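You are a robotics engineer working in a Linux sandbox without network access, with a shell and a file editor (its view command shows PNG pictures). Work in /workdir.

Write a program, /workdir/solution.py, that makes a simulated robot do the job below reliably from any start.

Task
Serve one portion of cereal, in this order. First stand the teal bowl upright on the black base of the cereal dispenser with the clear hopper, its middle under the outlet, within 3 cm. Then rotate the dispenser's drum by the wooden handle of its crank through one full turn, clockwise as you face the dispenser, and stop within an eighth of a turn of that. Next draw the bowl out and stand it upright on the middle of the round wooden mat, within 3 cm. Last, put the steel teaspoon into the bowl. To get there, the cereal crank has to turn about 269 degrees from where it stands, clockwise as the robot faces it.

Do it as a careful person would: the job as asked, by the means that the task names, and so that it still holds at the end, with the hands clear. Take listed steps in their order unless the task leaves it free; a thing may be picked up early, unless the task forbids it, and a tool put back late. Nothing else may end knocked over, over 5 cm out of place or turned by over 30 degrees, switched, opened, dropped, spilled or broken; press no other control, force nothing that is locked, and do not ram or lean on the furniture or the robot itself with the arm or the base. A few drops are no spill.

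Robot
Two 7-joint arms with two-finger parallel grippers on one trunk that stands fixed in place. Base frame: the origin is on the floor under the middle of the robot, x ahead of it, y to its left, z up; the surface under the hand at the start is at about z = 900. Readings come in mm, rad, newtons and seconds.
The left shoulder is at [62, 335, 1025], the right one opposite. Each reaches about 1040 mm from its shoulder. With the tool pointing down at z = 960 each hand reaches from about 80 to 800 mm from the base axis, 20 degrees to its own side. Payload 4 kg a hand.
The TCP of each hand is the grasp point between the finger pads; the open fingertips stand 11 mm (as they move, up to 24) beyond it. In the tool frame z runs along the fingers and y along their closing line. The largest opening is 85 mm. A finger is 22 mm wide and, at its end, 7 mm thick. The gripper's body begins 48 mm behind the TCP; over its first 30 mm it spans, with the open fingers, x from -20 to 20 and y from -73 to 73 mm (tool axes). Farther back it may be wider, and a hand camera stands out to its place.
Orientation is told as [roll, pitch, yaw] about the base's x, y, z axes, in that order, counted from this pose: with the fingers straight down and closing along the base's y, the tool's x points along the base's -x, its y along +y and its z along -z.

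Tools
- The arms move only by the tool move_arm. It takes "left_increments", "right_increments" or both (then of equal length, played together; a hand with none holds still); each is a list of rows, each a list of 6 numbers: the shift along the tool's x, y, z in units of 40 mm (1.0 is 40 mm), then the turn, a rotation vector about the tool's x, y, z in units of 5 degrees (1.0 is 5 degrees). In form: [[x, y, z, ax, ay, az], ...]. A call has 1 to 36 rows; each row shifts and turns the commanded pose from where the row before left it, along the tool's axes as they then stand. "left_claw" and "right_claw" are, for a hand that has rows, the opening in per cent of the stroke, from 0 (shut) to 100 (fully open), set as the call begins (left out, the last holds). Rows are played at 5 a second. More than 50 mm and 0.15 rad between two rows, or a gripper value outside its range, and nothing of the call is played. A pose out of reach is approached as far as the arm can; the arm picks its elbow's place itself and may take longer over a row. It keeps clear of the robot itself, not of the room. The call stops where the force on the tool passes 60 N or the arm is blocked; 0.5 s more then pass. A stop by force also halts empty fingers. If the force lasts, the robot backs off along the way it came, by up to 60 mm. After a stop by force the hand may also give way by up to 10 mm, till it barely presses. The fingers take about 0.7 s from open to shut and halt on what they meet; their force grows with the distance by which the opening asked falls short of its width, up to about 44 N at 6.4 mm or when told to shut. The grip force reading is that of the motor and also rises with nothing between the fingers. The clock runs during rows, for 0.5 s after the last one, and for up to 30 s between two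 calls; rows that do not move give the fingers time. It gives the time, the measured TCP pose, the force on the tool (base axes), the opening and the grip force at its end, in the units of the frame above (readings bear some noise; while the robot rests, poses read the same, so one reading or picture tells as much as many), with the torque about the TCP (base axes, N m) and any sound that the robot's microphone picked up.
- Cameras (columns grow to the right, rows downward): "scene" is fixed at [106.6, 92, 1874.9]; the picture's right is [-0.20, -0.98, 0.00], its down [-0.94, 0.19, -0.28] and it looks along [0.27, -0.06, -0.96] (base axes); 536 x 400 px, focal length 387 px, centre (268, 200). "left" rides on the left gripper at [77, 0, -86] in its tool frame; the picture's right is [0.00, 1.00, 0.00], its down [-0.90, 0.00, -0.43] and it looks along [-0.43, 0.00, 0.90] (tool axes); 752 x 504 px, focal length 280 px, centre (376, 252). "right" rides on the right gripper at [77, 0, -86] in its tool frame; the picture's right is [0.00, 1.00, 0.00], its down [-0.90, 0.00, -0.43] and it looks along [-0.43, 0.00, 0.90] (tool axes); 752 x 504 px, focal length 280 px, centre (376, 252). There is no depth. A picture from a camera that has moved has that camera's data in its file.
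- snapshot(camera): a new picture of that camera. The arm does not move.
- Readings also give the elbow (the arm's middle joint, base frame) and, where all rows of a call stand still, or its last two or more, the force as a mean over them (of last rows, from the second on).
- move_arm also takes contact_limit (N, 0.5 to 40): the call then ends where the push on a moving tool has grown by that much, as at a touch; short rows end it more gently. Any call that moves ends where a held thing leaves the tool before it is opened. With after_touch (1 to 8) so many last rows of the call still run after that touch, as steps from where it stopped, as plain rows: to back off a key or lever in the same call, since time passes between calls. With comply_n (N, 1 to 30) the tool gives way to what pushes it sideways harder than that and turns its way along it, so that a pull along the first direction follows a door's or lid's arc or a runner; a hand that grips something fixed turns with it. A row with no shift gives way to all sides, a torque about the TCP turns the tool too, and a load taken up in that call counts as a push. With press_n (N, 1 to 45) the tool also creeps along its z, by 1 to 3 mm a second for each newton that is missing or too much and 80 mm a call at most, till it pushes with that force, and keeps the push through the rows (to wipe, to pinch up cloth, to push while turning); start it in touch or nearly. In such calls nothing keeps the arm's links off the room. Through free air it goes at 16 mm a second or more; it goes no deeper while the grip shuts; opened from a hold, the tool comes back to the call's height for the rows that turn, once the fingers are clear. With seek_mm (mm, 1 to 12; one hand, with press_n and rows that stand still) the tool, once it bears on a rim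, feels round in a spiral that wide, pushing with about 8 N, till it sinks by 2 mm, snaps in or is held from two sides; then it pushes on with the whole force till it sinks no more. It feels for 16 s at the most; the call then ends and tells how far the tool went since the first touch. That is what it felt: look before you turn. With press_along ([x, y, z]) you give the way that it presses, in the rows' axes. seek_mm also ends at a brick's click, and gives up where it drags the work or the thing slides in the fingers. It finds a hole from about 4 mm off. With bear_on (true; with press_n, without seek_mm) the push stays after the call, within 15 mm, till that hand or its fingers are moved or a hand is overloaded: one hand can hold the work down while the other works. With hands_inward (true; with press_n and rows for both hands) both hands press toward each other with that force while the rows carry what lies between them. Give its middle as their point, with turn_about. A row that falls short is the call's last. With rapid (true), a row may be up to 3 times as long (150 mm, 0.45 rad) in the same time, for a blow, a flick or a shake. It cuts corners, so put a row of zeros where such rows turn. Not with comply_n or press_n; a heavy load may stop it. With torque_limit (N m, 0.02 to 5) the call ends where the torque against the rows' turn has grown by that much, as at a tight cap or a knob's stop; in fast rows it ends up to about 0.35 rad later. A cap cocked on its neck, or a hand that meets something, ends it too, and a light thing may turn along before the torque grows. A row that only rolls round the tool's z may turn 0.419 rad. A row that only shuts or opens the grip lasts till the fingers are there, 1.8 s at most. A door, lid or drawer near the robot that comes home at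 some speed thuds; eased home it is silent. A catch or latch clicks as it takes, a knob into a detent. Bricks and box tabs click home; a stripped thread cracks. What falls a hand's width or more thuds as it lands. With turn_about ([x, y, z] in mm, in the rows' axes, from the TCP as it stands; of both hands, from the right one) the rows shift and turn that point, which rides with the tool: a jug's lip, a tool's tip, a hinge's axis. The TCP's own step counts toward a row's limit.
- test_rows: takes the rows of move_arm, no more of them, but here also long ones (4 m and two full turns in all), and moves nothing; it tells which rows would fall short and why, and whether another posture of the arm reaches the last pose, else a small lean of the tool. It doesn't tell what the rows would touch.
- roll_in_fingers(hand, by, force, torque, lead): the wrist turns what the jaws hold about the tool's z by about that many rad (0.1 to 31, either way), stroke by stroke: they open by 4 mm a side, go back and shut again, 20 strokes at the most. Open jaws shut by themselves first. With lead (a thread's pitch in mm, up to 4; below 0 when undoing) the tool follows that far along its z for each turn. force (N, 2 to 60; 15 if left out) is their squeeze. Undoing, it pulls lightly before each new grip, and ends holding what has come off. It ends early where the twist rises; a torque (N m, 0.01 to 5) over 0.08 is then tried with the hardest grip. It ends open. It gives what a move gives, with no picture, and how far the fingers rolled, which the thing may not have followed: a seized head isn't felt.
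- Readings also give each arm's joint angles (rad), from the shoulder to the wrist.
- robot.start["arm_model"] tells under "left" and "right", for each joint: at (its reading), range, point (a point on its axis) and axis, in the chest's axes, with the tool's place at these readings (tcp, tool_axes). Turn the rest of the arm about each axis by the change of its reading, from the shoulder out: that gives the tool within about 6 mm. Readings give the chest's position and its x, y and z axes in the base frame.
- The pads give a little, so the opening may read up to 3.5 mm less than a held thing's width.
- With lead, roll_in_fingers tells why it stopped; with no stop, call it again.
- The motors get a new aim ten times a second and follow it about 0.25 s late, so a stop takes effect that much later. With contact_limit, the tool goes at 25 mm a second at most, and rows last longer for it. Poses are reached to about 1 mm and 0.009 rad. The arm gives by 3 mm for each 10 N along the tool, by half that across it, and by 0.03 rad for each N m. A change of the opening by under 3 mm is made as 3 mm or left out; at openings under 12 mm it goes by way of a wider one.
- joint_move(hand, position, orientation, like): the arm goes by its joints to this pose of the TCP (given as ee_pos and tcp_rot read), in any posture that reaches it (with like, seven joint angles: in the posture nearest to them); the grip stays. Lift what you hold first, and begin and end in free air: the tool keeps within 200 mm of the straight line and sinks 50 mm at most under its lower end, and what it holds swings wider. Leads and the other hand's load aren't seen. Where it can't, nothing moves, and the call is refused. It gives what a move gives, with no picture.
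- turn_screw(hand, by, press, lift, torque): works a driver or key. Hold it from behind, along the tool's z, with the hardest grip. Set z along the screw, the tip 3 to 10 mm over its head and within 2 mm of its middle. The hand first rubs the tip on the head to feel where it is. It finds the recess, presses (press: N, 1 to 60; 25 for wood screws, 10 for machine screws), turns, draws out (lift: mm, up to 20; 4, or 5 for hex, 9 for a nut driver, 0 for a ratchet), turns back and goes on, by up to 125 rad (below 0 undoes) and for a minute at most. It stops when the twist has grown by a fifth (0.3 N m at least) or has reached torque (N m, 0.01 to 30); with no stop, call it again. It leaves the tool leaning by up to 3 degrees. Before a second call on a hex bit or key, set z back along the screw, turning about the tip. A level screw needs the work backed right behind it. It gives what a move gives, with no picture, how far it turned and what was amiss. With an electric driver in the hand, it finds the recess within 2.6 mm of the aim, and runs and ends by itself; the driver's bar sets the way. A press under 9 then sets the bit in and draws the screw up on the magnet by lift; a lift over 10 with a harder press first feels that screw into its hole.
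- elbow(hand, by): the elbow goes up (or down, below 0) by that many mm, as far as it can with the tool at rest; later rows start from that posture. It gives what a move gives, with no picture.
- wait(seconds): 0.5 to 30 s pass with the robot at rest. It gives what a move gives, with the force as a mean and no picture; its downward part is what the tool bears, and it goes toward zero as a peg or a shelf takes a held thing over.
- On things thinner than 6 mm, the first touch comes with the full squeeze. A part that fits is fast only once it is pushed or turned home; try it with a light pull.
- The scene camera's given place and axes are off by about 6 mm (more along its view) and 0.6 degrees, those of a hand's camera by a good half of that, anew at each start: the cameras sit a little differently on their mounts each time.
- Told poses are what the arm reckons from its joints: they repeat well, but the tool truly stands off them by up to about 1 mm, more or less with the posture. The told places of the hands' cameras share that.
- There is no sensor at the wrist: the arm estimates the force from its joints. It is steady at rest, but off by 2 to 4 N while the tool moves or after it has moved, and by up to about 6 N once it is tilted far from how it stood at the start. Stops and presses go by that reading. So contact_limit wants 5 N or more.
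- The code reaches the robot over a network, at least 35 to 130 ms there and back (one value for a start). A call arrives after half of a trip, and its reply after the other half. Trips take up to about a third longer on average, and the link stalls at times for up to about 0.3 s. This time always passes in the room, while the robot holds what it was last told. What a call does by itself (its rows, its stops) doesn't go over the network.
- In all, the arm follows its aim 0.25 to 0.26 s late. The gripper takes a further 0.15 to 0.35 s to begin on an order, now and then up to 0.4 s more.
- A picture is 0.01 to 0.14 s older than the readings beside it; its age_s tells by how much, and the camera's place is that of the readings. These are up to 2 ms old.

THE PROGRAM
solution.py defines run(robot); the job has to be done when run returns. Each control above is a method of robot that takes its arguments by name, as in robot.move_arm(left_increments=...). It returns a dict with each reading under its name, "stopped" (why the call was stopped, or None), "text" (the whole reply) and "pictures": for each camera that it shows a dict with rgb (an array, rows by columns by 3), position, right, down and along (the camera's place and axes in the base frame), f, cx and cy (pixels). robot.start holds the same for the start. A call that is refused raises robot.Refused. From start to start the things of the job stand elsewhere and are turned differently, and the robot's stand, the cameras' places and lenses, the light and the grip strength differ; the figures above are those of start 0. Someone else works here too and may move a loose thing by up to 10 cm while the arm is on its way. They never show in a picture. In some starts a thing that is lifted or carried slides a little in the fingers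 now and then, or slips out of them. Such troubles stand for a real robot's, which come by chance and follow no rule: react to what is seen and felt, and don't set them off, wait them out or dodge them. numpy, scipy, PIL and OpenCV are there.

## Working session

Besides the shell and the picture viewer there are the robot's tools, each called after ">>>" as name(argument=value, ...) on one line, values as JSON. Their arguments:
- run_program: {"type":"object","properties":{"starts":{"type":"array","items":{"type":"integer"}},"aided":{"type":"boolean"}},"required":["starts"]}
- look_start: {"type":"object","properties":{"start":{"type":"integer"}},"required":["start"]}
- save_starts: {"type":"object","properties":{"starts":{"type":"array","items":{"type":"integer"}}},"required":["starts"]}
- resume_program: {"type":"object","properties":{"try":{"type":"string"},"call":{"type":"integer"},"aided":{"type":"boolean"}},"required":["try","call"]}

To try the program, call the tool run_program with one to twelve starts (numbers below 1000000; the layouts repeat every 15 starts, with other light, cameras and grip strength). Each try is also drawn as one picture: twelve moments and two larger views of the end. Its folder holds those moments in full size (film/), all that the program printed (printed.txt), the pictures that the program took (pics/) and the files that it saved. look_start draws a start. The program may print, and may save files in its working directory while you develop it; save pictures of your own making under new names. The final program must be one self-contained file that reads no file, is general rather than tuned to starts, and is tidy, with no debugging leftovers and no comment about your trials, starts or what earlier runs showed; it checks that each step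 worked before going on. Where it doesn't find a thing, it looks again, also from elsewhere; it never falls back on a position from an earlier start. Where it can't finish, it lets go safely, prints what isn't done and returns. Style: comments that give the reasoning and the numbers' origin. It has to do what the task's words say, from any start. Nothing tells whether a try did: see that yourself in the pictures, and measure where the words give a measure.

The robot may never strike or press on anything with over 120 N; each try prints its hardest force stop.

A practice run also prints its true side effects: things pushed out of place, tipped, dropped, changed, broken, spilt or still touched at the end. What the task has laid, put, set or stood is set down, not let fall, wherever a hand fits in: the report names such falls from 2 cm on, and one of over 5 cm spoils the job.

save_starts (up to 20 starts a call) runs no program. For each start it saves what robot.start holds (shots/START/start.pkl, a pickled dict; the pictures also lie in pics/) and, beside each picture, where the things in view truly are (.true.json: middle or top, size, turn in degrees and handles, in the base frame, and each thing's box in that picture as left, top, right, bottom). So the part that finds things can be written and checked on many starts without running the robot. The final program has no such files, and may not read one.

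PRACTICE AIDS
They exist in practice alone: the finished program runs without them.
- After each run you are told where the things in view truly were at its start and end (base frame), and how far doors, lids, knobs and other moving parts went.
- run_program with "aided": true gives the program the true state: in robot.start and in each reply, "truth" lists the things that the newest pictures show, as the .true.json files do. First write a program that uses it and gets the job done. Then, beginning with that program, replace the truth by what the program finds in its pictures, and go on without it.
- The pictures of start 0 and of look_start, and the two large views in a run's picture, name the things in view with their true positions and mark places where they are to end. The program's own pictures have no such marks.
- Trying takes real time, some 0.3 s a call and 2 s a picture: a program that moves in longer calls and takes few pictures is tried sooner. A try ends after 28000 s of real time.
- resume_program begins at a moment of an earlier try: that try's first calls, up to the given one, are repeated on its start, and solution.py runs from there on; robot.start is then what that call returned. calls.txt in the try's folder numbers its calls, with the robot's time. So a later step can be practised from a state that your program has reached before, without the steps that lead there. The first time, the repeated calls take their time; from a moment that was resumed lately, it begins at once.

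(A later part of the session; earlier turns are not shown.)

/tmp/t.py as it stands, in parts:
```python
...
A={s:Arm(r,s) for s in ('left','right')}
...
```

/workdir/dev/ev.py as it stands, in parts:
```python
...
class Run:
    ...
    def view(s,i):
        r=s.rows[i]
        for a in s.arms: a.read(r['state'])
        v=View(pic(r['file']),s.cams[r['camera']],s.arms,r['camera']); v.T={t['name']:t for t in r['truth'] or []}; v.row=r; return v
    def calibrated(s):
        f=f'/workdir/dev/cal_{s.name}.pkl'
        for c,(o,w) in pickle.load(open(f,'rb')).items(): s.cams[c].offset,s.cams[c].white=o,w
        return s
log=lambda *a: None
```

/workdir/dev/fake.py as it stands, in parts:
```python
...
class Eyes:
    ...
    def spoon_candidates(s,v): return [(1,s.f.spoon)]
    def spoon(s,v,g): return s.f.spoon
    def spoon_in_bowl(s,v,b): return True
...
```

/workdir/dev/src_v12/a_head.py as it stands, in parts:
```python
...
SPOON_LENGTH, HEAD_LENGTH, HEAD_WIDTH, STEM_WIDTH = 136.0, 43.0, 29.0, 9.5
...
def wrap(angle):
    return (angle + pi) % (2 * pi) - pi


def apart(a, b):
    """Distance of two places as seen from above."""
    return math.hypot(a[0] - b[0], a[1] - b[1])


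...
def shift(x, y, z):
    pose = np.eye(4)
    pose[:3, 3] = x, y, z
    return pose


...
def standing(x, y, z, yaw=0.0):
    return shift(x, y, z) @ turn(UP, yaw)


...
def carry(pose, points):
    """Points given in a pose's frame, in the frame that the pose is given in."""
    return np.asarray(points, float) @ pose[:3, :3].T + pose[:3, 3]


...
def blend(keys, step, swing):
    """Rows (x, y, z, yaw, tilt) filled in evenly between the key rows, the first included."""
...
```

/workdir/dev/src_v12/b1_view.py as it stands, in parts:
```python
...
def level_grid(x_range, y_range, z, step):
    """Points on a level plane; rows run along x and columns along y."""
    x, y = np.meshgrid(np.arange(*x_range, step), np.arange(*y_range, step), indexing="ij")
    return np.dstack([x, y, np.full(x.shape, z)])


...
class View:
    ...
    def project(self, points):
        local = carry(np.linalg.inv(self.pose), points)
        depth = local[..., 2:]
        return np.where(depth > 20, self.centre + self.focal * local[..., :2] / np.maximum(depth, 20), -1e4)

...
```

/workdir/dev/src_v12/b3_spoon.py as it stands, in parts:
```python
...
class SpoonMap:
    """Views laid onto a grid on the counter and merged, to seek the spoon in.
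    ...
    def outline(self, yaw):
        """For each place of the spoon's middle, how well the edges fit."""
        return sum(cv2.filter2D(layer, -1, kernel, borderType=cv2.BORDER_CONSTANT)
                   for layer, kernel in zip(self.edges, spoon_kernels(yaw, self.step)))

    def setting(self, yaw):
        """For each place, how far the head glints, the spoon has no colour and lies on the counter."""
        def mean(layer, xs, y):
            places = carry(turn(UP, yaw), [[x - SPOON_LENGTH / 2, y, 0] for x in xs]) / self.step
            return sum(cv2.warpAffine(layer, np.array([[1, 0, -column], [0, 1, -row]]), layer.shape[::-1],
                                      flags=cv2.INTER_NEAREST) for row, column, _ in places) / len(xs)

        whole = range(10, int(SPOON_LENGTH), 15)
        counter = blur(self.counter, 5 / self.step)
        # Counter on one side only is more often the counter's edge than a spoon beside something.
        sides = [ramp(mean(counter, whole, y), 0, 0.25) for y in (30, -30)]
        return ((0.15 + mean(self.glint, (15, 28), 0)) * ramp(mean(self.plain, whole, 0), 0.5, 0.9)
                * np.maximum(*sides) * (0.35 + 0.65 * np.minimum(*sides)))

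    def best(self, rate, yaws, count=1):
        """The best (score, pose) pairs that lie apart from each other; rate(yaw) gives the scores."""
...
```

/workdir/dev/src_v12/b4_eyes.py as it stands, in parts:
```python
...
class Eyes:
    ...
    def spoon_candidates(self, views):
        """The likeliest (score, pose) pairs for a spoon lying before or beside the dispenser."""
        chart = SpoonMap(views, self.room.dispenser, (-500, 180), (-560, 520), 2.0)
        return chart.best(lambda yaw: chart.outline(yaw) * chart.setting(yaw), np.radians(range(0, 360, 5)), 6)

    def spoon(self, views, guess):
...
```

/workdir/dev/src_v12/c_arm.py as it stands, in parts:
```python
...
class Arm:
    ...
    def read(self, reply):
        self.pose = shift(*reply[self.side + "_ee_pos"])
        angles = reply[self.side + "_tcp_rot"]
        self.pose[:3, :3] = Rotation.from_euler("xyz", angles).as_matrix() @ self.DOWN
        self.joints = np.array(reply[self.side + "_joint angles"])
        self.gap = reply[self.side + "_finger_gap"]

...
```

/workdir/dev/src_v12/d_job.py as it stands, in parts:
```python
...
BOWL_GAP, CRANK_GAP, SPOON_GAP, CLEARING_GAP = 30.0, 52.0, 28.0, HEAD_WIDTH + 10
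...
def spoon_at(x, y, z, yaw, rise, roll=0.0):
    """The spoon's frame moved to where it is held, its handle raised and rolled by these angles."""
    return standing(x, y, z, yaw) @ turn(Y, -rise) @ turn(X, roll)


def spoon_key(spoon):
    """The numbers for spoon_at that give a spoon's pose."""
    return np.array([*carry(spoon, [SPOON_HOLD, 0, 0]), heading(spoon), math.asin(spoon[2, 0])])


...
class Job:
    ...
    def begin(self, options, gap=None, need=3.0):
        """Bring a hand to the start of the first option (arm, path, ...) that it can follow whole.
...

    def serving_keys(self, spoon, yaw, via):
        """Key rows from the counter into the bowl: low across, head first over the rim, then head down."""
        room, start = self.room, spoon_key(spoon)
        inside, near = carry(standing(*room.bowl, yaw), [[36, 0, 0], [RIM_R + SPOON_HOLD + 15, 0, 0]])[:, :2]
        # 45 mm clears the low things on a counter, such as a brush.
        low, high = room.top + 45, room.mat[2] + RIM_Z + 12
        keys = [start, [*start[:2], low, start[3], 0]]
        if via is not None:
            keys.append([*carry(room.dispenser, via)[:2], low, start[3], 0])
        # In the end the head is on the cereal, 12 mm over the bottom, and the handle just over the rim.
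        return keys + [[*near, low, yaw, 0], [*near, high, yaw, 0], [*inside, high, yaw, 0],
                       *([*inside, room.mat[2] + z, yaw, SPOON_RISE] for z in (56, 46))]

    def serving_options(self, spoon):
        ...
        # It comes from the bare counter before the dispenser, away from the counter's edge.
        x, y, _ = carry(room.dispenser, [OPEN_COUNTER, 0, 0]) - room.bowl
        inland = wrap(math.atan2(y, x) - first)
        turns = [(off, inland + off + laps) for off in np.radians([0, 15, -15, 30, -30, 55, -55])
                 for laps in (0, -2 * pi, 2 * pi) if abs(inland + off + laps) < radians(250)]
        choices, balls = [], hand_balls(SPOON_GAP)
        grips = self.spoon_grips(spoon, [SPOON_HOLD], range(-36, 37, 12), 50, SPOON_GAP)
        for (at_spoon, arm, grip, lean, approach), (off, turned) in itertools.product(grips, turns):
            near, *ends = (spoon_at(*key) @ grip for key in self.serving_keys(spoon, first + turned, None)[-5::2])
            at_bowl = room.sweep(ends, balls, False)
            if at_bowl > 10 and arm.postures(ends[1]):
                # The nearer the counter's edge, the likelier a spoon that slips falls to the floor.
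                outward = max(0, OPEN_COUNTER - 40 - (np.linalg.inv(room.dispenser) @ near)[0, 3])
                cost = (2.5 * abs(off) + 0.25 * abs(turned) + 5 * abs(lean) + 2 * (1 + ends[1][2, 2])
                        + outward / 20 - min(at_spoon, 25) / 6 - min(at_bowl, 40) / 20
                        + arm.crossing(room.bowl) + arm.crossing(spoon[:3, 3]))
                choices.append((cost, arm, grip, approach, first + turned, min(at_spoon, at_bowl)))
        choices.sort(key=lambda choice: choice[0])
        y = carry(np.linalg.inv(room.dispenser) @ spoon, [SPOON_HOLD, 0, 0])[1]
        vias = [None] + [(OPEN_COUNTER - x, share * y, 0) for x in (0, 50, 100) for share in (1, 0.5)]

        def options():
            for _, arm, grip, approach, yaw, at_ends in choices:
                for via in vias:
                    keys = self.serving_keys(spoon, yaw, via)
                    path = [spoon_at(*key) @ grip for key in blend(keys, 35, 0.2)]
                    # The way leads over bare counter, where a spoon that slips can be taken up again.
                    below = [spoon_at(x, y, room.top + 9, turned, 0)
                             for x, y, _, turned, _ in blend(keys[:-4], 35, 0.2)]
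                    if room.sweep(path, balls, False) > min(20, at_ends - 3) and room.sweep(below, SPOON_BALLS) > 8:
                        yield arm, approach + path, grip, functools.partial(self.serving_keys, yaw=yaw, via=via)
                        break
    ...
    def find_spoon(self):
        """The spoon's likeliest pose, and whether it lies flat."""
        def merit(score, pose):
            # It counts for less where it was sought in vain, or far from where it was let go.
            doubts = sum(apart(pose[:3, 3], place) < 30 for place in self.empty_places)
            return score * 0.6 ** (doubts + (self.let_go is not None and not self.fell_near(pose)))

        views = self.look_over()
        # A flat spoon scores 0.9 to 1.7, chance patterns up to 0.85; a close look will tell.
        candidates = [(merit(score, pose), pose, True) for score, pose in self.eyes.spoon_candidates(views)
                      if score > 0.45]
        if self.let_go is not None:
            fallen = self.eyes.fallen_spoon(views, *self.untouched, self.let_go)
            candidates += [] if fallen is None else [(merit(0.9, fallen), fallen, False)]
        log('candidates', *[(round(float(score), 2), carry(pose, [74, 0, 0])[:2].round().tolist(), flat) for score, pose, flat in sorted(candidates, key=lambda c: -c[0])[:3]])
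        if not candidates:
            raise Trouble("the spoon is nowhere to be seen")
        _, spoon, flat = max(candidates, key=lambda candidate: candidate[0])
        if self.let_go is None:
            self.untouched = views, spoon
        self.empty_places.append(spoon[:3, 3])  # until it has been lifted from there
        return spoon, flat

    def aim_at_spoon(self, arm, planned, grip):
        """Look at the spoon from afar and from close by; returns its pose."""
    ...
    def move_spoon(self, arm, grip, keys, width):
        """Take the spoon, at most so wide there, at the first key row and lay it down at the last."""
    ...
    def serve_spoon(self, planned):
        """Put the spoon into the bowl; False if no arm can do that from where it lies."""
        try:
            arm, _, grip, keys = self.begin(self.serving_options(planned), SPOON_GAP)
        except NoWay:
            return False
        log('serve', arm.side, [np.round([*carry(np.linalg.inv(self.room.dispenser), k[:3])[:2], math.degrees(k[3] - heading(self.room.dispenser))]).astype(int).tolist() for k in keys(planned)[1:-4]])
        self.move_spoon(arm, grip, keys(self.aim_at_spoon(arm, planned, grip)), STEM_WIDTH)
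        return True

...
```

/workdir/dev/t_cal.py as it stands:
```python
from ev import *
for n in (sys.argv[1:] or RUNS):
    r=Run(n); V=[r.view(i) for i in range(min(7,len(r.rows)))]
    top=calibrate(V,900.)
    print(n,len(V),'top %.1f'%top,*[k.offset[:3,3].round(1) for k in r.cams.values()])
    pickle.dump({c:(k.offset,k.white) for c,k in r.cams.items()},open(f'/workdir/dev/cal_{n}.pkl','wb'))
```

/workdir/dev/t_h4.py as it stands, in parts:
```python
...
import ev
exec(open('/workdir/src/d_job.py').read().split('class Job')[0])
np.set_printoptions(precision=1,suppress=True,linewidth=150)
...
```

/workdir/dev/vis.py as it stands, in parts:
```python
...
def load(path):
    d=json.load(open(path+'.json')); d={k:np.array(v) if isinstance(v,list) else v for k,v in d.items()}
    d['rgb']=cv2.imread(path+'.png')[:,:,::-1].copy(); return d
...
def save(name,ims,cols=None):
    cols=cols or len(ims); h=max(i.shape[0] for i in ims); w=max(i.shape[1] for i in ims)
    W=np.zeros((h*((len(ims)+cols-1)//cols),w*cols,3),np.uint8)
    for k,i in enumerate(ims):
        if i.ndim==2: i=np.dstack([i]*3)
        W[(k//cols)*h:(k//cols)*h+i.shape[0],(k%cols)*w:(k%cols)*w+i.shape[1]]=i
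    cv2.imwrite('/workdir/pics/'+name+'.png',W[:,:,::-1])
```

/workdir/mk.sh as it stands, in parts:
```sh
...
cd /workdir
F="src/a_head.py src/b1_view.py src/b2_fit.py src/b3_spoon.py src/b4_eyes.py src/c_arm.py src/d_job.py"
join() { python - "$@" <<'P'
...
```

```bash
cd /workdir; cp dev/final_v12.py solution.py; sed 's/ real [0-9]*//; s/ q \[[^]]*\]//' runs/020_start136/log.txt | awk '/STEP put the spoon/{f=1} f' | grep "STEP\|TROUBLE\|^candid\|^fallen\|^serve\|^spoon\|^obst" | cut -c1-190; grep "^obst" runs/020_start136/log.txt;  grep -B9 -A2 "TROUBLE the left arm fell" runs/020_start136/log.txt | sed 's/ real [0-9]*//' | cut -c1-220; cat dev/t_cand3.py; cat dev/ev.py
```

```text
STEP put the spoon into the bowl
candidates (0.68, [427.0, 427.0], True) (0.58, [296.0, -499.0], True) (0.58, [334.0, -135.0], True)
TROUBLE no way was found that the arms can go
STEP put the spoon into the bowl
candidates (0.75, [304.0, -496.0], True) (0.57, [338.0, -133.0], True)
serve right [[-250, -461, 5], [-310, -461, 5], [-319, 96, 253]]
spoon near 0.4931353541251149 [  5. -11.] [ 310.  -506.7  900. ]
TROUBLE the spoon is not where it was seen
STEP put the spoon into the bowl
candidates (0.61, [306.0, -461.0], True) (0.54, [338.0, -133.0], True)
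serve right [[-257, -421, 115], [-260, -211, 115], [-232, 93, 284]]
spoon near 0.45199647231225304 [-10.   17.8] [ 305.8 -473.4  900. ]
TROUBLE the spoon is not where it was seen
STEP put the spoon into the bowl
candidates (0.58, [320.0, -136.0], True) (0.36, [333.0, -465.0], True)
serve left [[-246, -101, 175], [-232, 93, 284]]
spoon near 0.897369995398258 [-10.6 -10.1] [ 331.5 -134.8  900. ]
spoon near 1.0524125698615416 [-1. -0.] [ 332.5 -134.7  900. ]
TROUBLE the left arm fell short of its aim
STEP put the spoon into the bowl
fallen 0.09193813 [ 168. -231.  900.] -69.00000000000001
candidates (0.55, [330.0, -133.0], True) (0.27, [304.0, -496.0], True) (0.24, [427.0, 427.0], True)
serve left [[-236, -99, -175], [-232, 94, -77]]
spoon near 1.0433538575872783 [-2.   3.4] [ 332.4 -133.8  900. ]
spoon near 1.0349023508741815 [-1.  0.] [ 333.4 -133.8  900. ]
STEP check the crank once more
obstacles [  17. -264.    0.] [ -7. 416.   0.]
301 move_arm move_spoon grasp_spoon left t 725.5 [321.3, -135.1, 926.6] F [0.8, -0.9, 2.7] gap 26.7 q [1.1, 0.6, -0.1, 1.5, 0.3, 1.0, 1.8]  
302 move_arm grasp_spoon fingers left t 728.1 [321.1, -135.1, 927.0] F [1.1, -0.3, 3.9] gap 9.6 q [1.1, 0.6, -0.1, 1.5, 0.3, 1.0, 1.8]  
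303 move_arm move_spoon go left t 730.5 [322.1, -134.4, 969.2] F [-0.6, -1.5, 0.8] gap 9.6 q [1.1, 0.5, -0.2, 1.4, 0.3, 1.1, 1.8]  
304 move_arm move_spoon go left t 738.3 [329.6, -31.9, 970.8] F [-0.4, -2.6, -0.3] gap 9.6 q [1.3, 0.4, 0.7, 1.7, -0.5, 1.2, -1.4]  
305 move_arm move_spoon go left t 744.9 [323.5, 20.9, 970.5] F [0.4, -1.7, 1.4] gap 9.6 q [1.7, 1.4, 2.3, 1.8, -1.2, 2.0, -3.1]  
306 move_arm serve_spoon move_spoon left t 752.7 [331.5, -81.9, 970.8] F [0.4, -1.9, 0.5] gap 9.6 q [1.5, 0.9, 1.2, 1.2, -0.8, 1.7, 0.3]  
307 move_arm serve_spoon move_spoon left t 759.7 [322.7, -135.1, 927.0] F [0.3, -1.0, 4.5] gap 9.6 q [1.6, 0.7, 0.8, 1.5, -0.3, 1.0, 2.3]  
308 move_arm move_spoon fingers left t 761.9 [323.0, -134.8, 926.9] F [0.1, -0.3, 6.2] gap 19.5 q [1.6, 0.7, 0.8, 1.5, -0.3, 1.0, 2.3]  
309 move_arm move_spoon withdraw left t 763.3 [314.4, -135.1, 962.6] F [0.5, -1.6, 1.5] gap 19.5 q [1.6, 0.6, 0.8, 1.5, -0.3, 1.1, 2.2]  
TROUBLE the left arm fell short of its aim
STEP put the spoon into the bowl
way 0 75 75
from ev import *
def setting(self,yaw,off,floor,hi):
    def mean(layer, xs, y):
        places = carry(turn(UP, yaw), [[x - SPOON_LENGTH / 2, y, 0] for x in xs]) / self.step
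        return sum(cv2.warpAffine(layer, np.array([[1, 0, -c], [0, 1, -r]]), layer.shape[::-1],flags=cv2.INTER_NEAREST) for r, c, _ in places) / len(xs)
    whole = range(10, int(SPOON_LENGTH), 15)
    counter = blur(self.counter, 5 / self.step)
    base=(0.15 + mean(self.glint, (15, 28), 0)) * ramp(mean(self.plain, whole, 0), 0.5, 0.9)
    sides=[ramp(mean(counter, whole, y),0,hi) for y in (off,-off)]
    return base*np.maximum(*sides)*(floor+(1-floor)*np.minimum(*sides))
for n in sys.argv[1:]:
    r=Run(n).calibrated(); idx=[i for i,x in enumerate(r.rows) if 'look_over' in x['who']]
    groups=[g for g in [idx[k:k+7] for k in range(0,len(idx),7)] if g[0]>20 and len(g)==7]; last=None
    for g in groups:
        views=[r.view(i) for i in g]
        t=r.T.get('spot under the cereal dispenser'); D=standing(*t['top'][:2],900,radians(t['yaw']+90)); T={}
        for v in views: T.update(v.T)
        if 'teaspoon' not in T or T['teaspoon']['centre'][2]<890: continue
        c=T['teaspoon']['centre']
        if last is not None and apart(c,last)<5: continue
        last=c
        chart=SpoonMap(views,D,(-500,180),(-560,520),2.0); yaws=np.radians(range(0,360,5)); O={y:chart.outline(y) for y in yaws}
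        print(n[-2:],'z%.0f d%3.0f'%(c[2],apart(c,T['cereal bowl']['centre'])),end=' ')
        for f in (lambda y:chart.setting(y),lambda y:setting(chart,y,30,0,.25),lambda y:setting(chart,y,30,.35,.25),lambda y:setting(chart,y,30,.5,.3)):
            B=chart.best(lambda y:O[y]*f(y),yaws,8)
            tr=[s for s,p in B if apart(carry(p,[74,0,0]),c)<20]; fa=[s for s,p in B if apart(carry(p,[74,0,0]),c)>=20]
            print('| %.2f %.2f'%(max(tr,default=0),max(fa)),end=' ')
        print(flush=True)
"""Offline helpers: build Views from a run's pictures."""
import sys,os,json,pickle,glob,numpy as np,cv2,time
sys.path.insert(0,'/workdir/dev')
from data import *; from vis import save
src=''.join(open(f).read() for f in ['/workdir/src/a_head.py',*sorted(glob.glob('/workdir/src/b[0-9]_*.py')),'/workdir/src/c_arm.py'])
exec(compile(src,'src','exec'),globals())
RUNS=[os.path.basename(p) for p in sorted(glob.glob('/workdir/runs/013_*'))]
class R0:
    start=pickle.load(open('/workdir/shots/0/start.pkl','rb'))
class Run:
    def __init__(s,name):
        s.name=name; s.rows=run_views(name); s.arms=Arm(R0,'left'),Arm(R0,'right'); s.cams={c:Camera() for c in('left','right','scene')}
        s.T={}
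        for r in s.rows[:9]:
            for t in r['truth'] or []: s.T.setdefault(t['name'],t)
    def view(s,i):
        r=s.rows[i]
        for a in s.arms: a.read(r['state'])
        v=View(pic(r['file']),s.cams[r['camera']],s.arms,r['camera']); v.T={t['name']:t for t in r['truth'] or []}; v.row=r; return v
    def calibrated(s):
        f=f'/workdir/dev/cal_{s.name}.pkl'
        for c,(o,w) in pickle.load(open(f,'rb')).items(): s.cams[c].offset,s.cams[c].white=o,w
        return s
log=lambda *a: None
```

```bash
cd /workdir/dev; python - <<'E'
import json,glob,re
last=None
for l in open('/workdir/runs/020_start136/views.jsonl'):
    r=json.loads(l)
    for t in r['truth'] or []:
        if t['name']=='cereal crank':
            v=t.get('now')
            if v!=last: print(r['n'],r['state']['t'],r['who'],v); last=v
S=[]
for f in sorted(glob.glob('/workdir/runs/01[3-8]_*/log.txt')):
    for l in open(f):
        if l.startswith('candidates'):
            s=re.findall(r'\(([\d.]+), ',l); S.append((float(s[0]),float(s[1]) if len(s)>1 else 0,f.split('/')[3][9:])); break
print(sorted(S)[:14],len(S))
E
python t_cal.py 020_start136 >/dev/null; cat > t_glint.py <<'E'
from ev import *
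r=Run(sys.argv[1]).calibrated(); idx=[i for i,x in enumerate(r.rows) if 'look_over' in x['who']]
g=[g for g in [idx[k:k+7] for k in range(0,len(idx),7)] if g[0]>20][0]; views=[r.view(i) for i in g]
t=r.T['teaspoon']; P=standing(*t['centre'][:2],900,radians(t['yaw']+180))@shift(-74,0,0)
ch=SpoonMap(views,P,(-40,180),(-50,50),2.0); i,j=(68+40)//2,25
print('outline',ch.outline(0)[i-3:i+4,j-2:j+3].max(),'setting',ch.setting(0)[i,j],'glint',ch.glint[[27,34],25],'plain',ch.plain[25:85:8,25].mean())
G=carry(P,level_grid((-40,180),(-50,50),4,.7))
save(np.hstack([cv2.remap(v.rgb,v.project(G).astype(np.float32),None,cv2.INTER_LINEAR) for v in views]),'m') if 0 else cv2.imwrite('/workdir/pics/m.png',np.hstack([cv2.remap(v.rgb,v.project(G).astype(np.float32),None,cv2.INTER_LINEAR) for v in views])[...,::-1])
E
python t_glint.py 020_start136
```

```text
5 20.5 survey look_over 91.2
109 240.7 measure_dispenser look_at 91.3
142 329.3 measure_dispenser look_at 358.5
316 783.5 served look_at 351.0
[(0.73, 0.57, '72'), (0.78, 0.54, '117'), (0.82, 0.51, '119'), (0.82, 0.52, '104'), (0.83, 0.65, '115'), (0.85, 0.51, '102'), (0.86, 0.65, '93'), (0.88, 0.58, '74'), (0.9, 0.75, '108'), (0.92, 0.56, '63'), (0.93, 0.56, '96'), (0.96, 0.68, '95'), (0.97, 0.65, '123'), (1.0, 0.76, '78')] 56
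outline 1.1405195408610287 setting 0.5262652625498648 glint [0.23472082 0.51849356] plain 0.9993448532736271
```

View /workdir/pics/m.png

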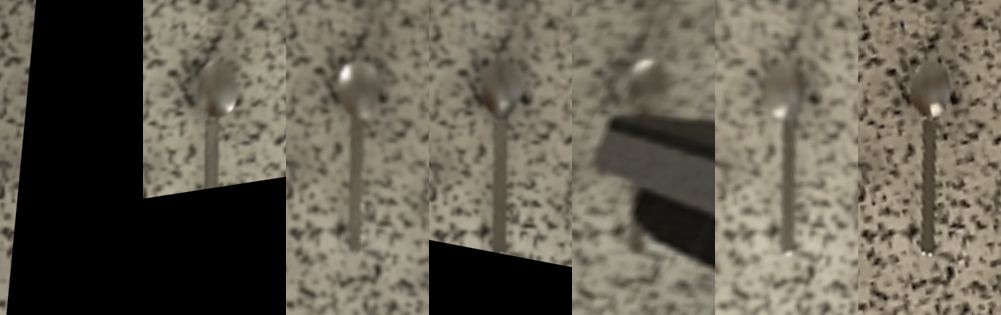

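```bash
cd /workdir; python - <<'E'
p='src/d_job.py'; s=open(p).read()
def rep(a,b,n=1):
    global s
    assert s.count(a)==n,(s.count(a),a); s=s.replace(a,b)
rep('''    def serving_keys(self, spoon, yaw, via):
        """Key rows from the counter into the bowl: low across, head first over the rim, then head down."""
        room, start = self.room, spoon_key(spoon)
''','''    def serving_keys(self, spoon, first, turned, via=None):
        """Key rows from the counter into the bowl: low across, head first over the rim, then head down.

        On the way the spoon is turned by an angle from its first heading, the one it had when planned.
        """
        room, start, yaw = self.room, spoon_key(spoon), first + turned
        start[3] = first + wrap(start[3] - first)  # a closer look must not add a whole lap to that
''')
rep("self.serving_keys(spoon, first + turned, None)[-5::2]","self.serving_keys(spoon, first, turned)[-5::2]")
rep("choices.append((cost, arm, grip, approach, first + turned, min(at_spoon, at_bowl)))","choices.append((cost, arm, grip, approach, turned, min(at_spoon, at_bowl)))")
rep('''            for _, arm, grip, approach, yaw, at_ends in choices:
                for via in vias:
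                    keys = self.serving_keys(spoon, yaw, via)
''','''            for _, arm, grip, approach, turned, at_ends in choices:
                for via in vias:
                    keys_for = functools.partial(self.serving_keys, first=first, turned=turned, via=via)
                    keys = keys_for(spoon)
''')
rep('''                    below = [spoon_at(x, y, room.top + 9, turned, 0)
                             for x, y, _, turned, _ in blend(keys[:-4], 35, 0.2)]
''','''                    below = [spoon_at(x, y, room.top + 9, yaw, 0) for x, y, _, yaw, _ in blend(keys[:-4], 35, 0.2)]
''')
rep("yield arm, approach + path, grip, functools.partial(self.serving_keys, yaw=yaw, via=via)","yield arm, approach + path, grip, keys_for")
rep("arm, _, grip, keys = self.begin(self.serving_options(planned), SPOON_GAP)","arm, _, grip, keys_for = self.begin(self.serving_options(planned), SPOON_GAP)")
rep("for k in keys(planned)[1:-4]","for k in keys_for(planned)[1:-4]")
rep("self.move_spoon(arm, grip, keys(self.aim_at_spoon(arm, planned, grip)), STEM_WIDTH)","self.move_spoon(arm, grip, keys_for(self.aim_at_spoon(arm, planned, grip)), STEM_WIDTH)")
open(p,'w').write(s)
E
cd dev; cat > t_cand4.py <<'E'
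from ev import *
out=[]
for n in sys.argv[2:]:
    if not os.path.exists(f'/workdir/dev/cal_{n}.pkl'): os.system(f'python t_cal.py {n} >/dev/null')
    r=Run(n).calibrated(); idx=[i for i,x in enumerate(r.rows) if 'look_over' in x['who']]
    groups=[g for g in [idx[k:k+7] for k in range(0,len(idx),7)] if g[0]>20 and len(g)==7]
    lay=int(n.split('start')[1])%15; T={}
    for c in ['scene','left','right']:
        for t in json.load(open(f'/workdir/shots/{lay}/pics/000_{c}.true.json'))['things']: T.setdefault(t['name'],t)
    t=T['spot under the cereal dispenser']; D=standing(*t['top'][:2],900,radians(t['yaw']+90)); c=T['teaspoon']['centre']
    for gi,g in enumerate(groups[:3]):
        views=[r.view(i) for i in g]
        if gi:
            TT={}
            for v in views: TT.update(v.T)
            if 'teaspoon' not in TT or abs(TT['teaspoon']['centre'][2]-903)>1.5: continue
            c=TT['teaspoon']['centre']
        ch=SpoonMap(views,D,(-500,180),(-560,520),2.0); yaws=np.radians(range(0,360,5)); O={};G={};B={}
        for y in yaws:
            O[y]=np.maximum(ch.outline(y),0); s=ch.setting(y); gl=ch.glint; ch.glint=np.full_like(gl,.85); B[y]=ch.setting(y); ch.glint=gl; G[y]=s/np.maximum(B[y],1e-6)-.15
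        row=[]
        for pw,fl,cap in V if 0 else [(1,.15,1),(1,.4,1),(1,.15,.5),(1,.15,.3),(2,.15,1),(2,.4,1),(2,.15,.5),(2,.15,.3),(2,1,1),(3,.15,.5)]:
            R=ch.best(lambda y:O[y]**pw*B[y]*(fl+np.minimum(G[y],cap))/(fl+cap),yaws,8)
            tr=[s for s,p in R if apart(carry(p,[74,0,0]),c)<20]; fa=[s for s,p in R if apart(carry(p,[74,0,0]),c)>=20]
            row.append((max(tr,default=0),max(fa)))
        out.append((n,gi,row))
pickle.dump(out,open(sys.argv[1],'wb'))
E
L=($(ls ../runs | grep -E '^0(1[3-8]|20)')); n=${#L[@]}; echo $n; export OMP_NUM_THREADS=1; (python t_cand4.py /tmp/c1.pkl ${L[@]:0:n/2} > /tmp/c1.txt 2>&1 & python t_cand4.py /tmp/c2.pkl ${L[@]:n/2} > /tmp/c2.txt 2>&1; wait); tail -3 /tmp/c1.txt /tmp/c2.txt
```

```text
57tail: option used in invalid context -- 3
```

```bash
cd /workdir/dev; cat /tmp/c1.txt /tmp/c2.txt | tail -n 5; python - <<'E'
import pickle,numpy as np
np.set_printoptions(precision=2,suppress=True,linewidth=160)
D=pickle.load(open('/tmp/c1.pkl','rb'))+pickle.load(open('/tmp/c2.pkl','rb')); A=np.array([d[2] for d in D]); print(A.shape)
for k,v in enumerate([(1,.15,1),(1,.4,1),(1,.15,.5),(1,.15,.3),(2,.15,1),(2,.4,1),(2,.15,.5),(2,.15,.3),(2,1,1),(3,.15,.5)]):
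    t,f=A[:,k].T; ratio=(t/f)**(1/v[0]); o=np.argsort(ratio)[:5]
    print(v,'true',np.percentile(t,[0,3,10,50]),'false',np.percentile(f,[50,90,100]),'wrong',(t<f).sum(),'worst',[(D[i][0][9:],D[i][1],round(float((t/f)[i]),2)) for i in o])
E
```

```text
(85, 10, 2)
(1, 0.15, 1) true [0.   0.   0.2  0.95] false [0.57 0.73 1.26] wrong 13 worst [('60', 0, 0.0), ('62', 0, 0.0), ('63', 0, 0.0), ('65', 0, 0.0), ('66', 0, 0.0)]
(1, 0.4, 1) true [0.   0.   0.24 0.95] false [0.58 0.74 1.29] wrong 11 worst [('60', 0, 0.0), ('62', 0, 0.0), ('63', 0, 0.0), ('65', 0, 0.0), ('66', 0, 0.0)]
(1, 0.15, 0.5) true [0.   0.   0.   1.01] false [0.73 0.88 1.41] wrong 12 worst [('60', 0, 0.0), ('62', 0, 0.0), ('63', 0, 0.0), ('65', 0, 0.0), ('66', 0, 0.0)]
(1, 0.15, 0.3) true [0.   0.   0.   1.04] false [0.79 0.91 1.41] wrong 13 worst [('60', 0, 0.0), ('62', 0, 0.0), ('63', 0, 0.0), ('65', 0, 0.0), ('66', 0, 0.0)]
(2, 0.15, 1) true [0.   0.   0.38 0.93] false [0.4  0.7  1.78] wrong 10 worst [('60', 0, 0.0), ('62', 0, 0.0), ('63', 0, 0.0), ('65', 0, 0.0), ('66', 0, 0.0)]
(2, 0.4, 1) true [0.   0.   0.4  0.94] false [0.44 0.73 1.81] wrong 10 worst [('60', 0, 0.0), ('62', 0, 0.0), ('63', 0, 0.0), ('65', 0, 0.0), ('66', 0, 0.0)]
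(2, 0.15, 0.5) true [0.   0.   0.   1.05] false [0.57 0.88 1.98] wrong 12 worst [('60', 0, 0.0), ('62', 0, 0.0), ('63', 0, 0.0), ('65', 0, 0.0), ('66', 0, 0.0)]
(2, 0.15, 0.3) true [0.   0.   0.   1.08] false [0.71 1.06 1.98] wrong 16 worst [('60', 0, 0.0), ('62', 0, 0.0), ('63', 0, 0.0), ('65', 0, 0.0), ('66', 0, 0.0)]
(2, 1, 1) true [0.   0.   0.22 0.98] false [0.54 0.83 1.86] wrong 11 worst [('60', 0, 0.0), ('62', 0, 0.0), ('63', 0, 0.0), ('65', 0, 0.0), ('66', 0, 0.0)]
(3, 0.15, 0.5) true [0.   0.   0.26 1.07] false [0.57 1.07 2.78] wrong 17 worst [('60', 0, 0.0), ('62', 0, 0.0), ('63', 0, 0.0), ('65', 0, 0.0), ('66', 0, 0.0)]
```

```bash
cd /workdir/dev; python - <<'E'
import pickle,numpy as np,json
np.set_printoptions(precision=2,suppress=True,linewidth=160)
D=pickle.load(open('/tmp/c1.pkl','rb'))+pickle.load(open('/tmp/c2.pkl','rb')); A=np.array([d[2] for d in D])
print([(d[0],d[1],round(float(d[2][0][0]),2),round(float(d[2][0][1]),2)) for d in D if d[2][0][0]<d[2][0][1]*1.15])
for n in ('013_start60','013_start63'):
    R=[json.loads(l) for l in open(f'/workdir/runs/{n}/views.jsonl')]; print(n,[(r['n'],r['who'].split()[0][:6]) for r in R if 'look_over' in r['who']][::7], [[t['centre'] for t in r['truth'] or [] if t['name']=='teaspoon'] for r in R if 'look_over' in r['who']][6::7])
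E
ls ../shots | tr '\n' ' '
```

```text
[('013_start60', 0, 0.0, 1.19), ('013_start62', 0, 0.0, 1.05), ('013_start63', 0, 0.0, 1.04), ('013_start65', 0, 0.0, 1.02), ('013_start66', 0, 0.0, 0.92), ('013_start72', 0, 0.0, 0.9), ('013_start74', 0, 0.0, 1.26), ('014_start76', 2, 0.69, 0.69), ('014_start78', 1, 0.0, 0.48), ('014_start78', 2, 0.0, 0.54), ('014_start84', 1, 0.85, 0.8), ('020_start136', 0, 0.53, 0.56), ('020_start136', 1, 0.52, 0.62), ('020_start136', 2, 0.49, 0.55)]
013_start60 [(5, 'look_o'), (246, 'look_o'), (294, 'look_o'), (342, 'look_o'), (385, 'look_o'), (424, 'look_o'), (476, 'look_o'), (506, 'look_o'), (530, 'look_o'), (560, 'look_o')] [[[372.0, -154.0, 903.0]], [[472.0, -162.0, 903.0]], [[350.0, 136.0, 903.0]], [[351.0, 155.0, 903.0]], [[375.0, 125.0, 903.0]], [[362.0, 128.0, 903.0]], [[369.0, 221.0, 909.0]], [[369.0, 221.0, 909.0]], [[369.0, 221.0, 909.0]], [[369.0, 221.0, 909.0]]]
013_start63 [(7, 'look_o'), (256, 'look_o'), (307, 'look_o'), (359, 'look_o'), (472, 'look_o')] [[[581.0, -233.0, 903.0]], [[473.0, 23.0, 903.0]], [[476.0, 45.0, 903.0]], [[447.0, 96.0, 918.0]], [[448.0, -174.0, 903.0]]]
0 1 10 11 12 13 14 2 3 4 5 6 7 8 9 
```

```bash
cd /workdir/dev; python - <<'E'
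import pickle,numpy as np,json
np.set_printoptions(precision=2,suppress=True,linewidth=160)
D=pickle.load(open('/tmp/c1.pkl','rb'))+pickle.load(open('/tmp/c2.pkl','rb')); D=[d for d in D if not (d[0].startswith('013') and d[1]==0) and not (d[0]=='014_start78' and d[1])]; A=np.array([d[2] for d in D]); print(len(D))
for k,v in enumerate([(1,.15,1),(1,.4,1),(1,.15,.5),(1,.15,.3),(2,.15,1),(2,.4,1),(2,.15,.5),(2,.15,.3),(2,1,1),(3,.15,.5)]):
    t,f=A[:,k].T; o=np.argsort(t/f)[:6]
    print(v,'true',np.percentile(t,[0,5,10,50]),'false',np.percentile(f,[50,90,100]),'wrong',(t<f).sum(),[(D[i][0][9:],round(float((t/f)[i]),2)) for i in o])
E
```

```text
75
(1, 0.15, 1) true [0.49 0.68 0.74 1.03] false [0.57 0.67 0.8 ] wrong 4 [('136', 0.84), ('136', 0.9), ('136', 0.94), ('76', 1.0), ('84', 1.05), ('108', 1.25)]
(1, 0.4, 1) true [0.59 0.69 0.76 1.03] false [0.58 0.68 0.81] wrong 2 [('136', 0.95), ('76', 0.98), ('136', 1.05), ('84', 1.08), ('136', 1.08), ('108', 1.18)]
(1, 0.15, 0.5) true [0.   0.82 0.86 1.06] false [0.71 0.83 0.9 ] wrong 3 [('110', 0.0), ('76', 0.79), ('108', 0.89), ('78', 1.04), ('136', 1.07), ('123', 1.1)]
(1, 0.15, 0.3) true [0.   0.78 0.85 1.07] false [0.78 0.88 0.92] wrong 4 [('110', 0.0), ('110', 0.0), ('76', 0.79), ('108', 0.89), ('123', 1.01), ('82', 1.04)]
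(2, 0.15, 1) true [0.52 0.59 0.66 1.08] false [0.4  0.58 0.71] wrong 1 [('136', 0.77), ('108', 1.17), ('136', 1.19), ('76', 1.19), ('84', 1.24), ('136', 1.25)]
(2, 0.4, 1) true [0.56 0.63 0.69 1.09] false [0.43 0.63 0.73] wrong 1 [('136', 0.9), ('108', 1.08), ('76', 1.15), ('84', 1.26), ('136', 1.41), ('136', 1.42)]
(2, 0.15, 0.5) true [0.   0.7  0.75 1.12] false [0.56 0.82 1.09] wrong 3 [('110', 0.0), ('108', 0.8), ('76', 0.93), ('93', 1.02), ('112', 1.05), ('78', 1.09)]
(2, 0.15, 0.3) true [0.   0.67 0.75 1.14] false [0.7  0.97 1.21] wrong 7 [('110', 0.0), ('110', 0.0), ('76', 0.79), ('108', 0.8), ('79', 0.85), ('112', 0.95)]
(2, 1, 1) true [0.56 0.66 0.75 1.1 ] false [0.54 0.71 0.9 ] wrong 2 [('108', 0.98), ('76', 0.98), ('136', 1.08), ('79', 1.14), ('117', 1.21), ('95', 1.23)]
(3, 0.15, 0.5) true [0.   0.59 0.66 1.21] false [0.53 0.92 1.49] wrong 8 [('110', 0.0), ('108', 0.71), ('112', 0.82), ('79', 0.87), ('93', 0.94), ('76', 0.95)]
```

```bash
cd /workdir; python - <<'E'
def edit(p,pairs):
    s=open(p).read()
    for a,b in pairs:
        assert s.count(a)==1,(s.count(a),a); s=s.replace(a,b)
    open(p,'w').write(s)
edit('src/b3_spoon.py',[('''        return ((0.15 + mean(self.glint, (15, 28), 0))''','''        # A low lamp leaves hardly a glint, so the lack of one must not rule a place out.
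        return ((0.4 + mean(self.glint, (15, 28), 0))''')])
edit('src/b4_eyes.py',[('''        return chart.best(lambda yaw: chart.outline(yaw) * chart.setting(yaw), np.radians(range(0, 360, 5)), 6)
''','''        # The outline is the surest sign, so it counts twice.
        return chart.best(lambda yaw: np.maximum(chart.outline(yaw), 0) ** 2 * chart.setting(yaw),
                          np.radians(range(0, 360, 5)), 8)
''')])
edit('src/d_job.py',[('''        # A flat spoon scores 0.9 to 1.7, chance patterns up to 0.85; a close look will tell.
''','''        # A flat spoon scores about 1.5, with no glint 0.4, chance patterns up to 1; a close look will tell.
'''),("if score > 0.45]","if score > 0.3]")])
E
./mk.sh dev; (python dev/fake.py 0 1 2 3 4 5 6 7 > /tmp/fa.txt 2>&1 & python dev/fake.py 8 9 10 11 12 13 14 > /tmp/fb.txt 2>&1; wait); cat /tmp/fa.txt /tmp/fb.txt | grep "^==\|^Try\|^Not\|Error" | tr '\n' ' '
sed 's/def spoon(s,v,g): return s.f.spoon/def spoon(s,v,g): return s.f.spoon@turn(UP,-0.06)/' dev/fake.py > /tmp/fake2.py; python /tmp/fake2.py 1 | cut -c1-200;  grep -c . /dev/null; cp solution.py /tmp/new_dev.py; cat $(ls -td /tmp/f[0-9]* | head -1)/log.txt | grep " go " | sed 's/ real [0-9]*//' | cut -c1-170
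```

```text
== 0 Done. == 1 Done. == 2 Done. == 3 Done. == 4 Done. == 5 Done. == 6 Done. == 7 Done. == 8 Done. == 9 Done. == 10 Done. == 11 Done. == 12 Done. == 13 Done. == 14 Done. == 1 Done.
   10 s 113 swings [38, 44, 45, 47] ['7 26 44', '12 32 38', '3 31 64'] ['serve left [[-229, -99, -179], [-233, 96, -76]]']
0
145 move_arm move_spoon go left t 0.0 [326.0, -130.0, 970.8] F [0.0, 0.0, 0.0] gap 9.5 q [1.1, 0.5, -0.1, 1.4, 0.3, 1.1, 1.9]  
146 move_arm move_spoon go left t 0.0 [327.8, 54.5, 970.8] F [0.0, 0.0, 0.0] gap 9.5 q [1.1, 0.4, 0.3, 1.7, -0.0, 1.3, 0.6]  
147 move_arm move_spoon go left t 0.0 [294.1, 195.3, 990.8] F [0.0, 0.0, 0.0] gap 9.5 q [1.1, -0.2, 0.7, 2.2, -0.1, 0.9, 1.1]  
148 move_arm move_spoon go left t 0.0 [294.1, 195.3, 980.8] F [0.0, 0.0, 0.0] gap 9.5 q [1.1, -0.2, 0.8, 2.3, -0.2, 0.9, 1.1]  
```

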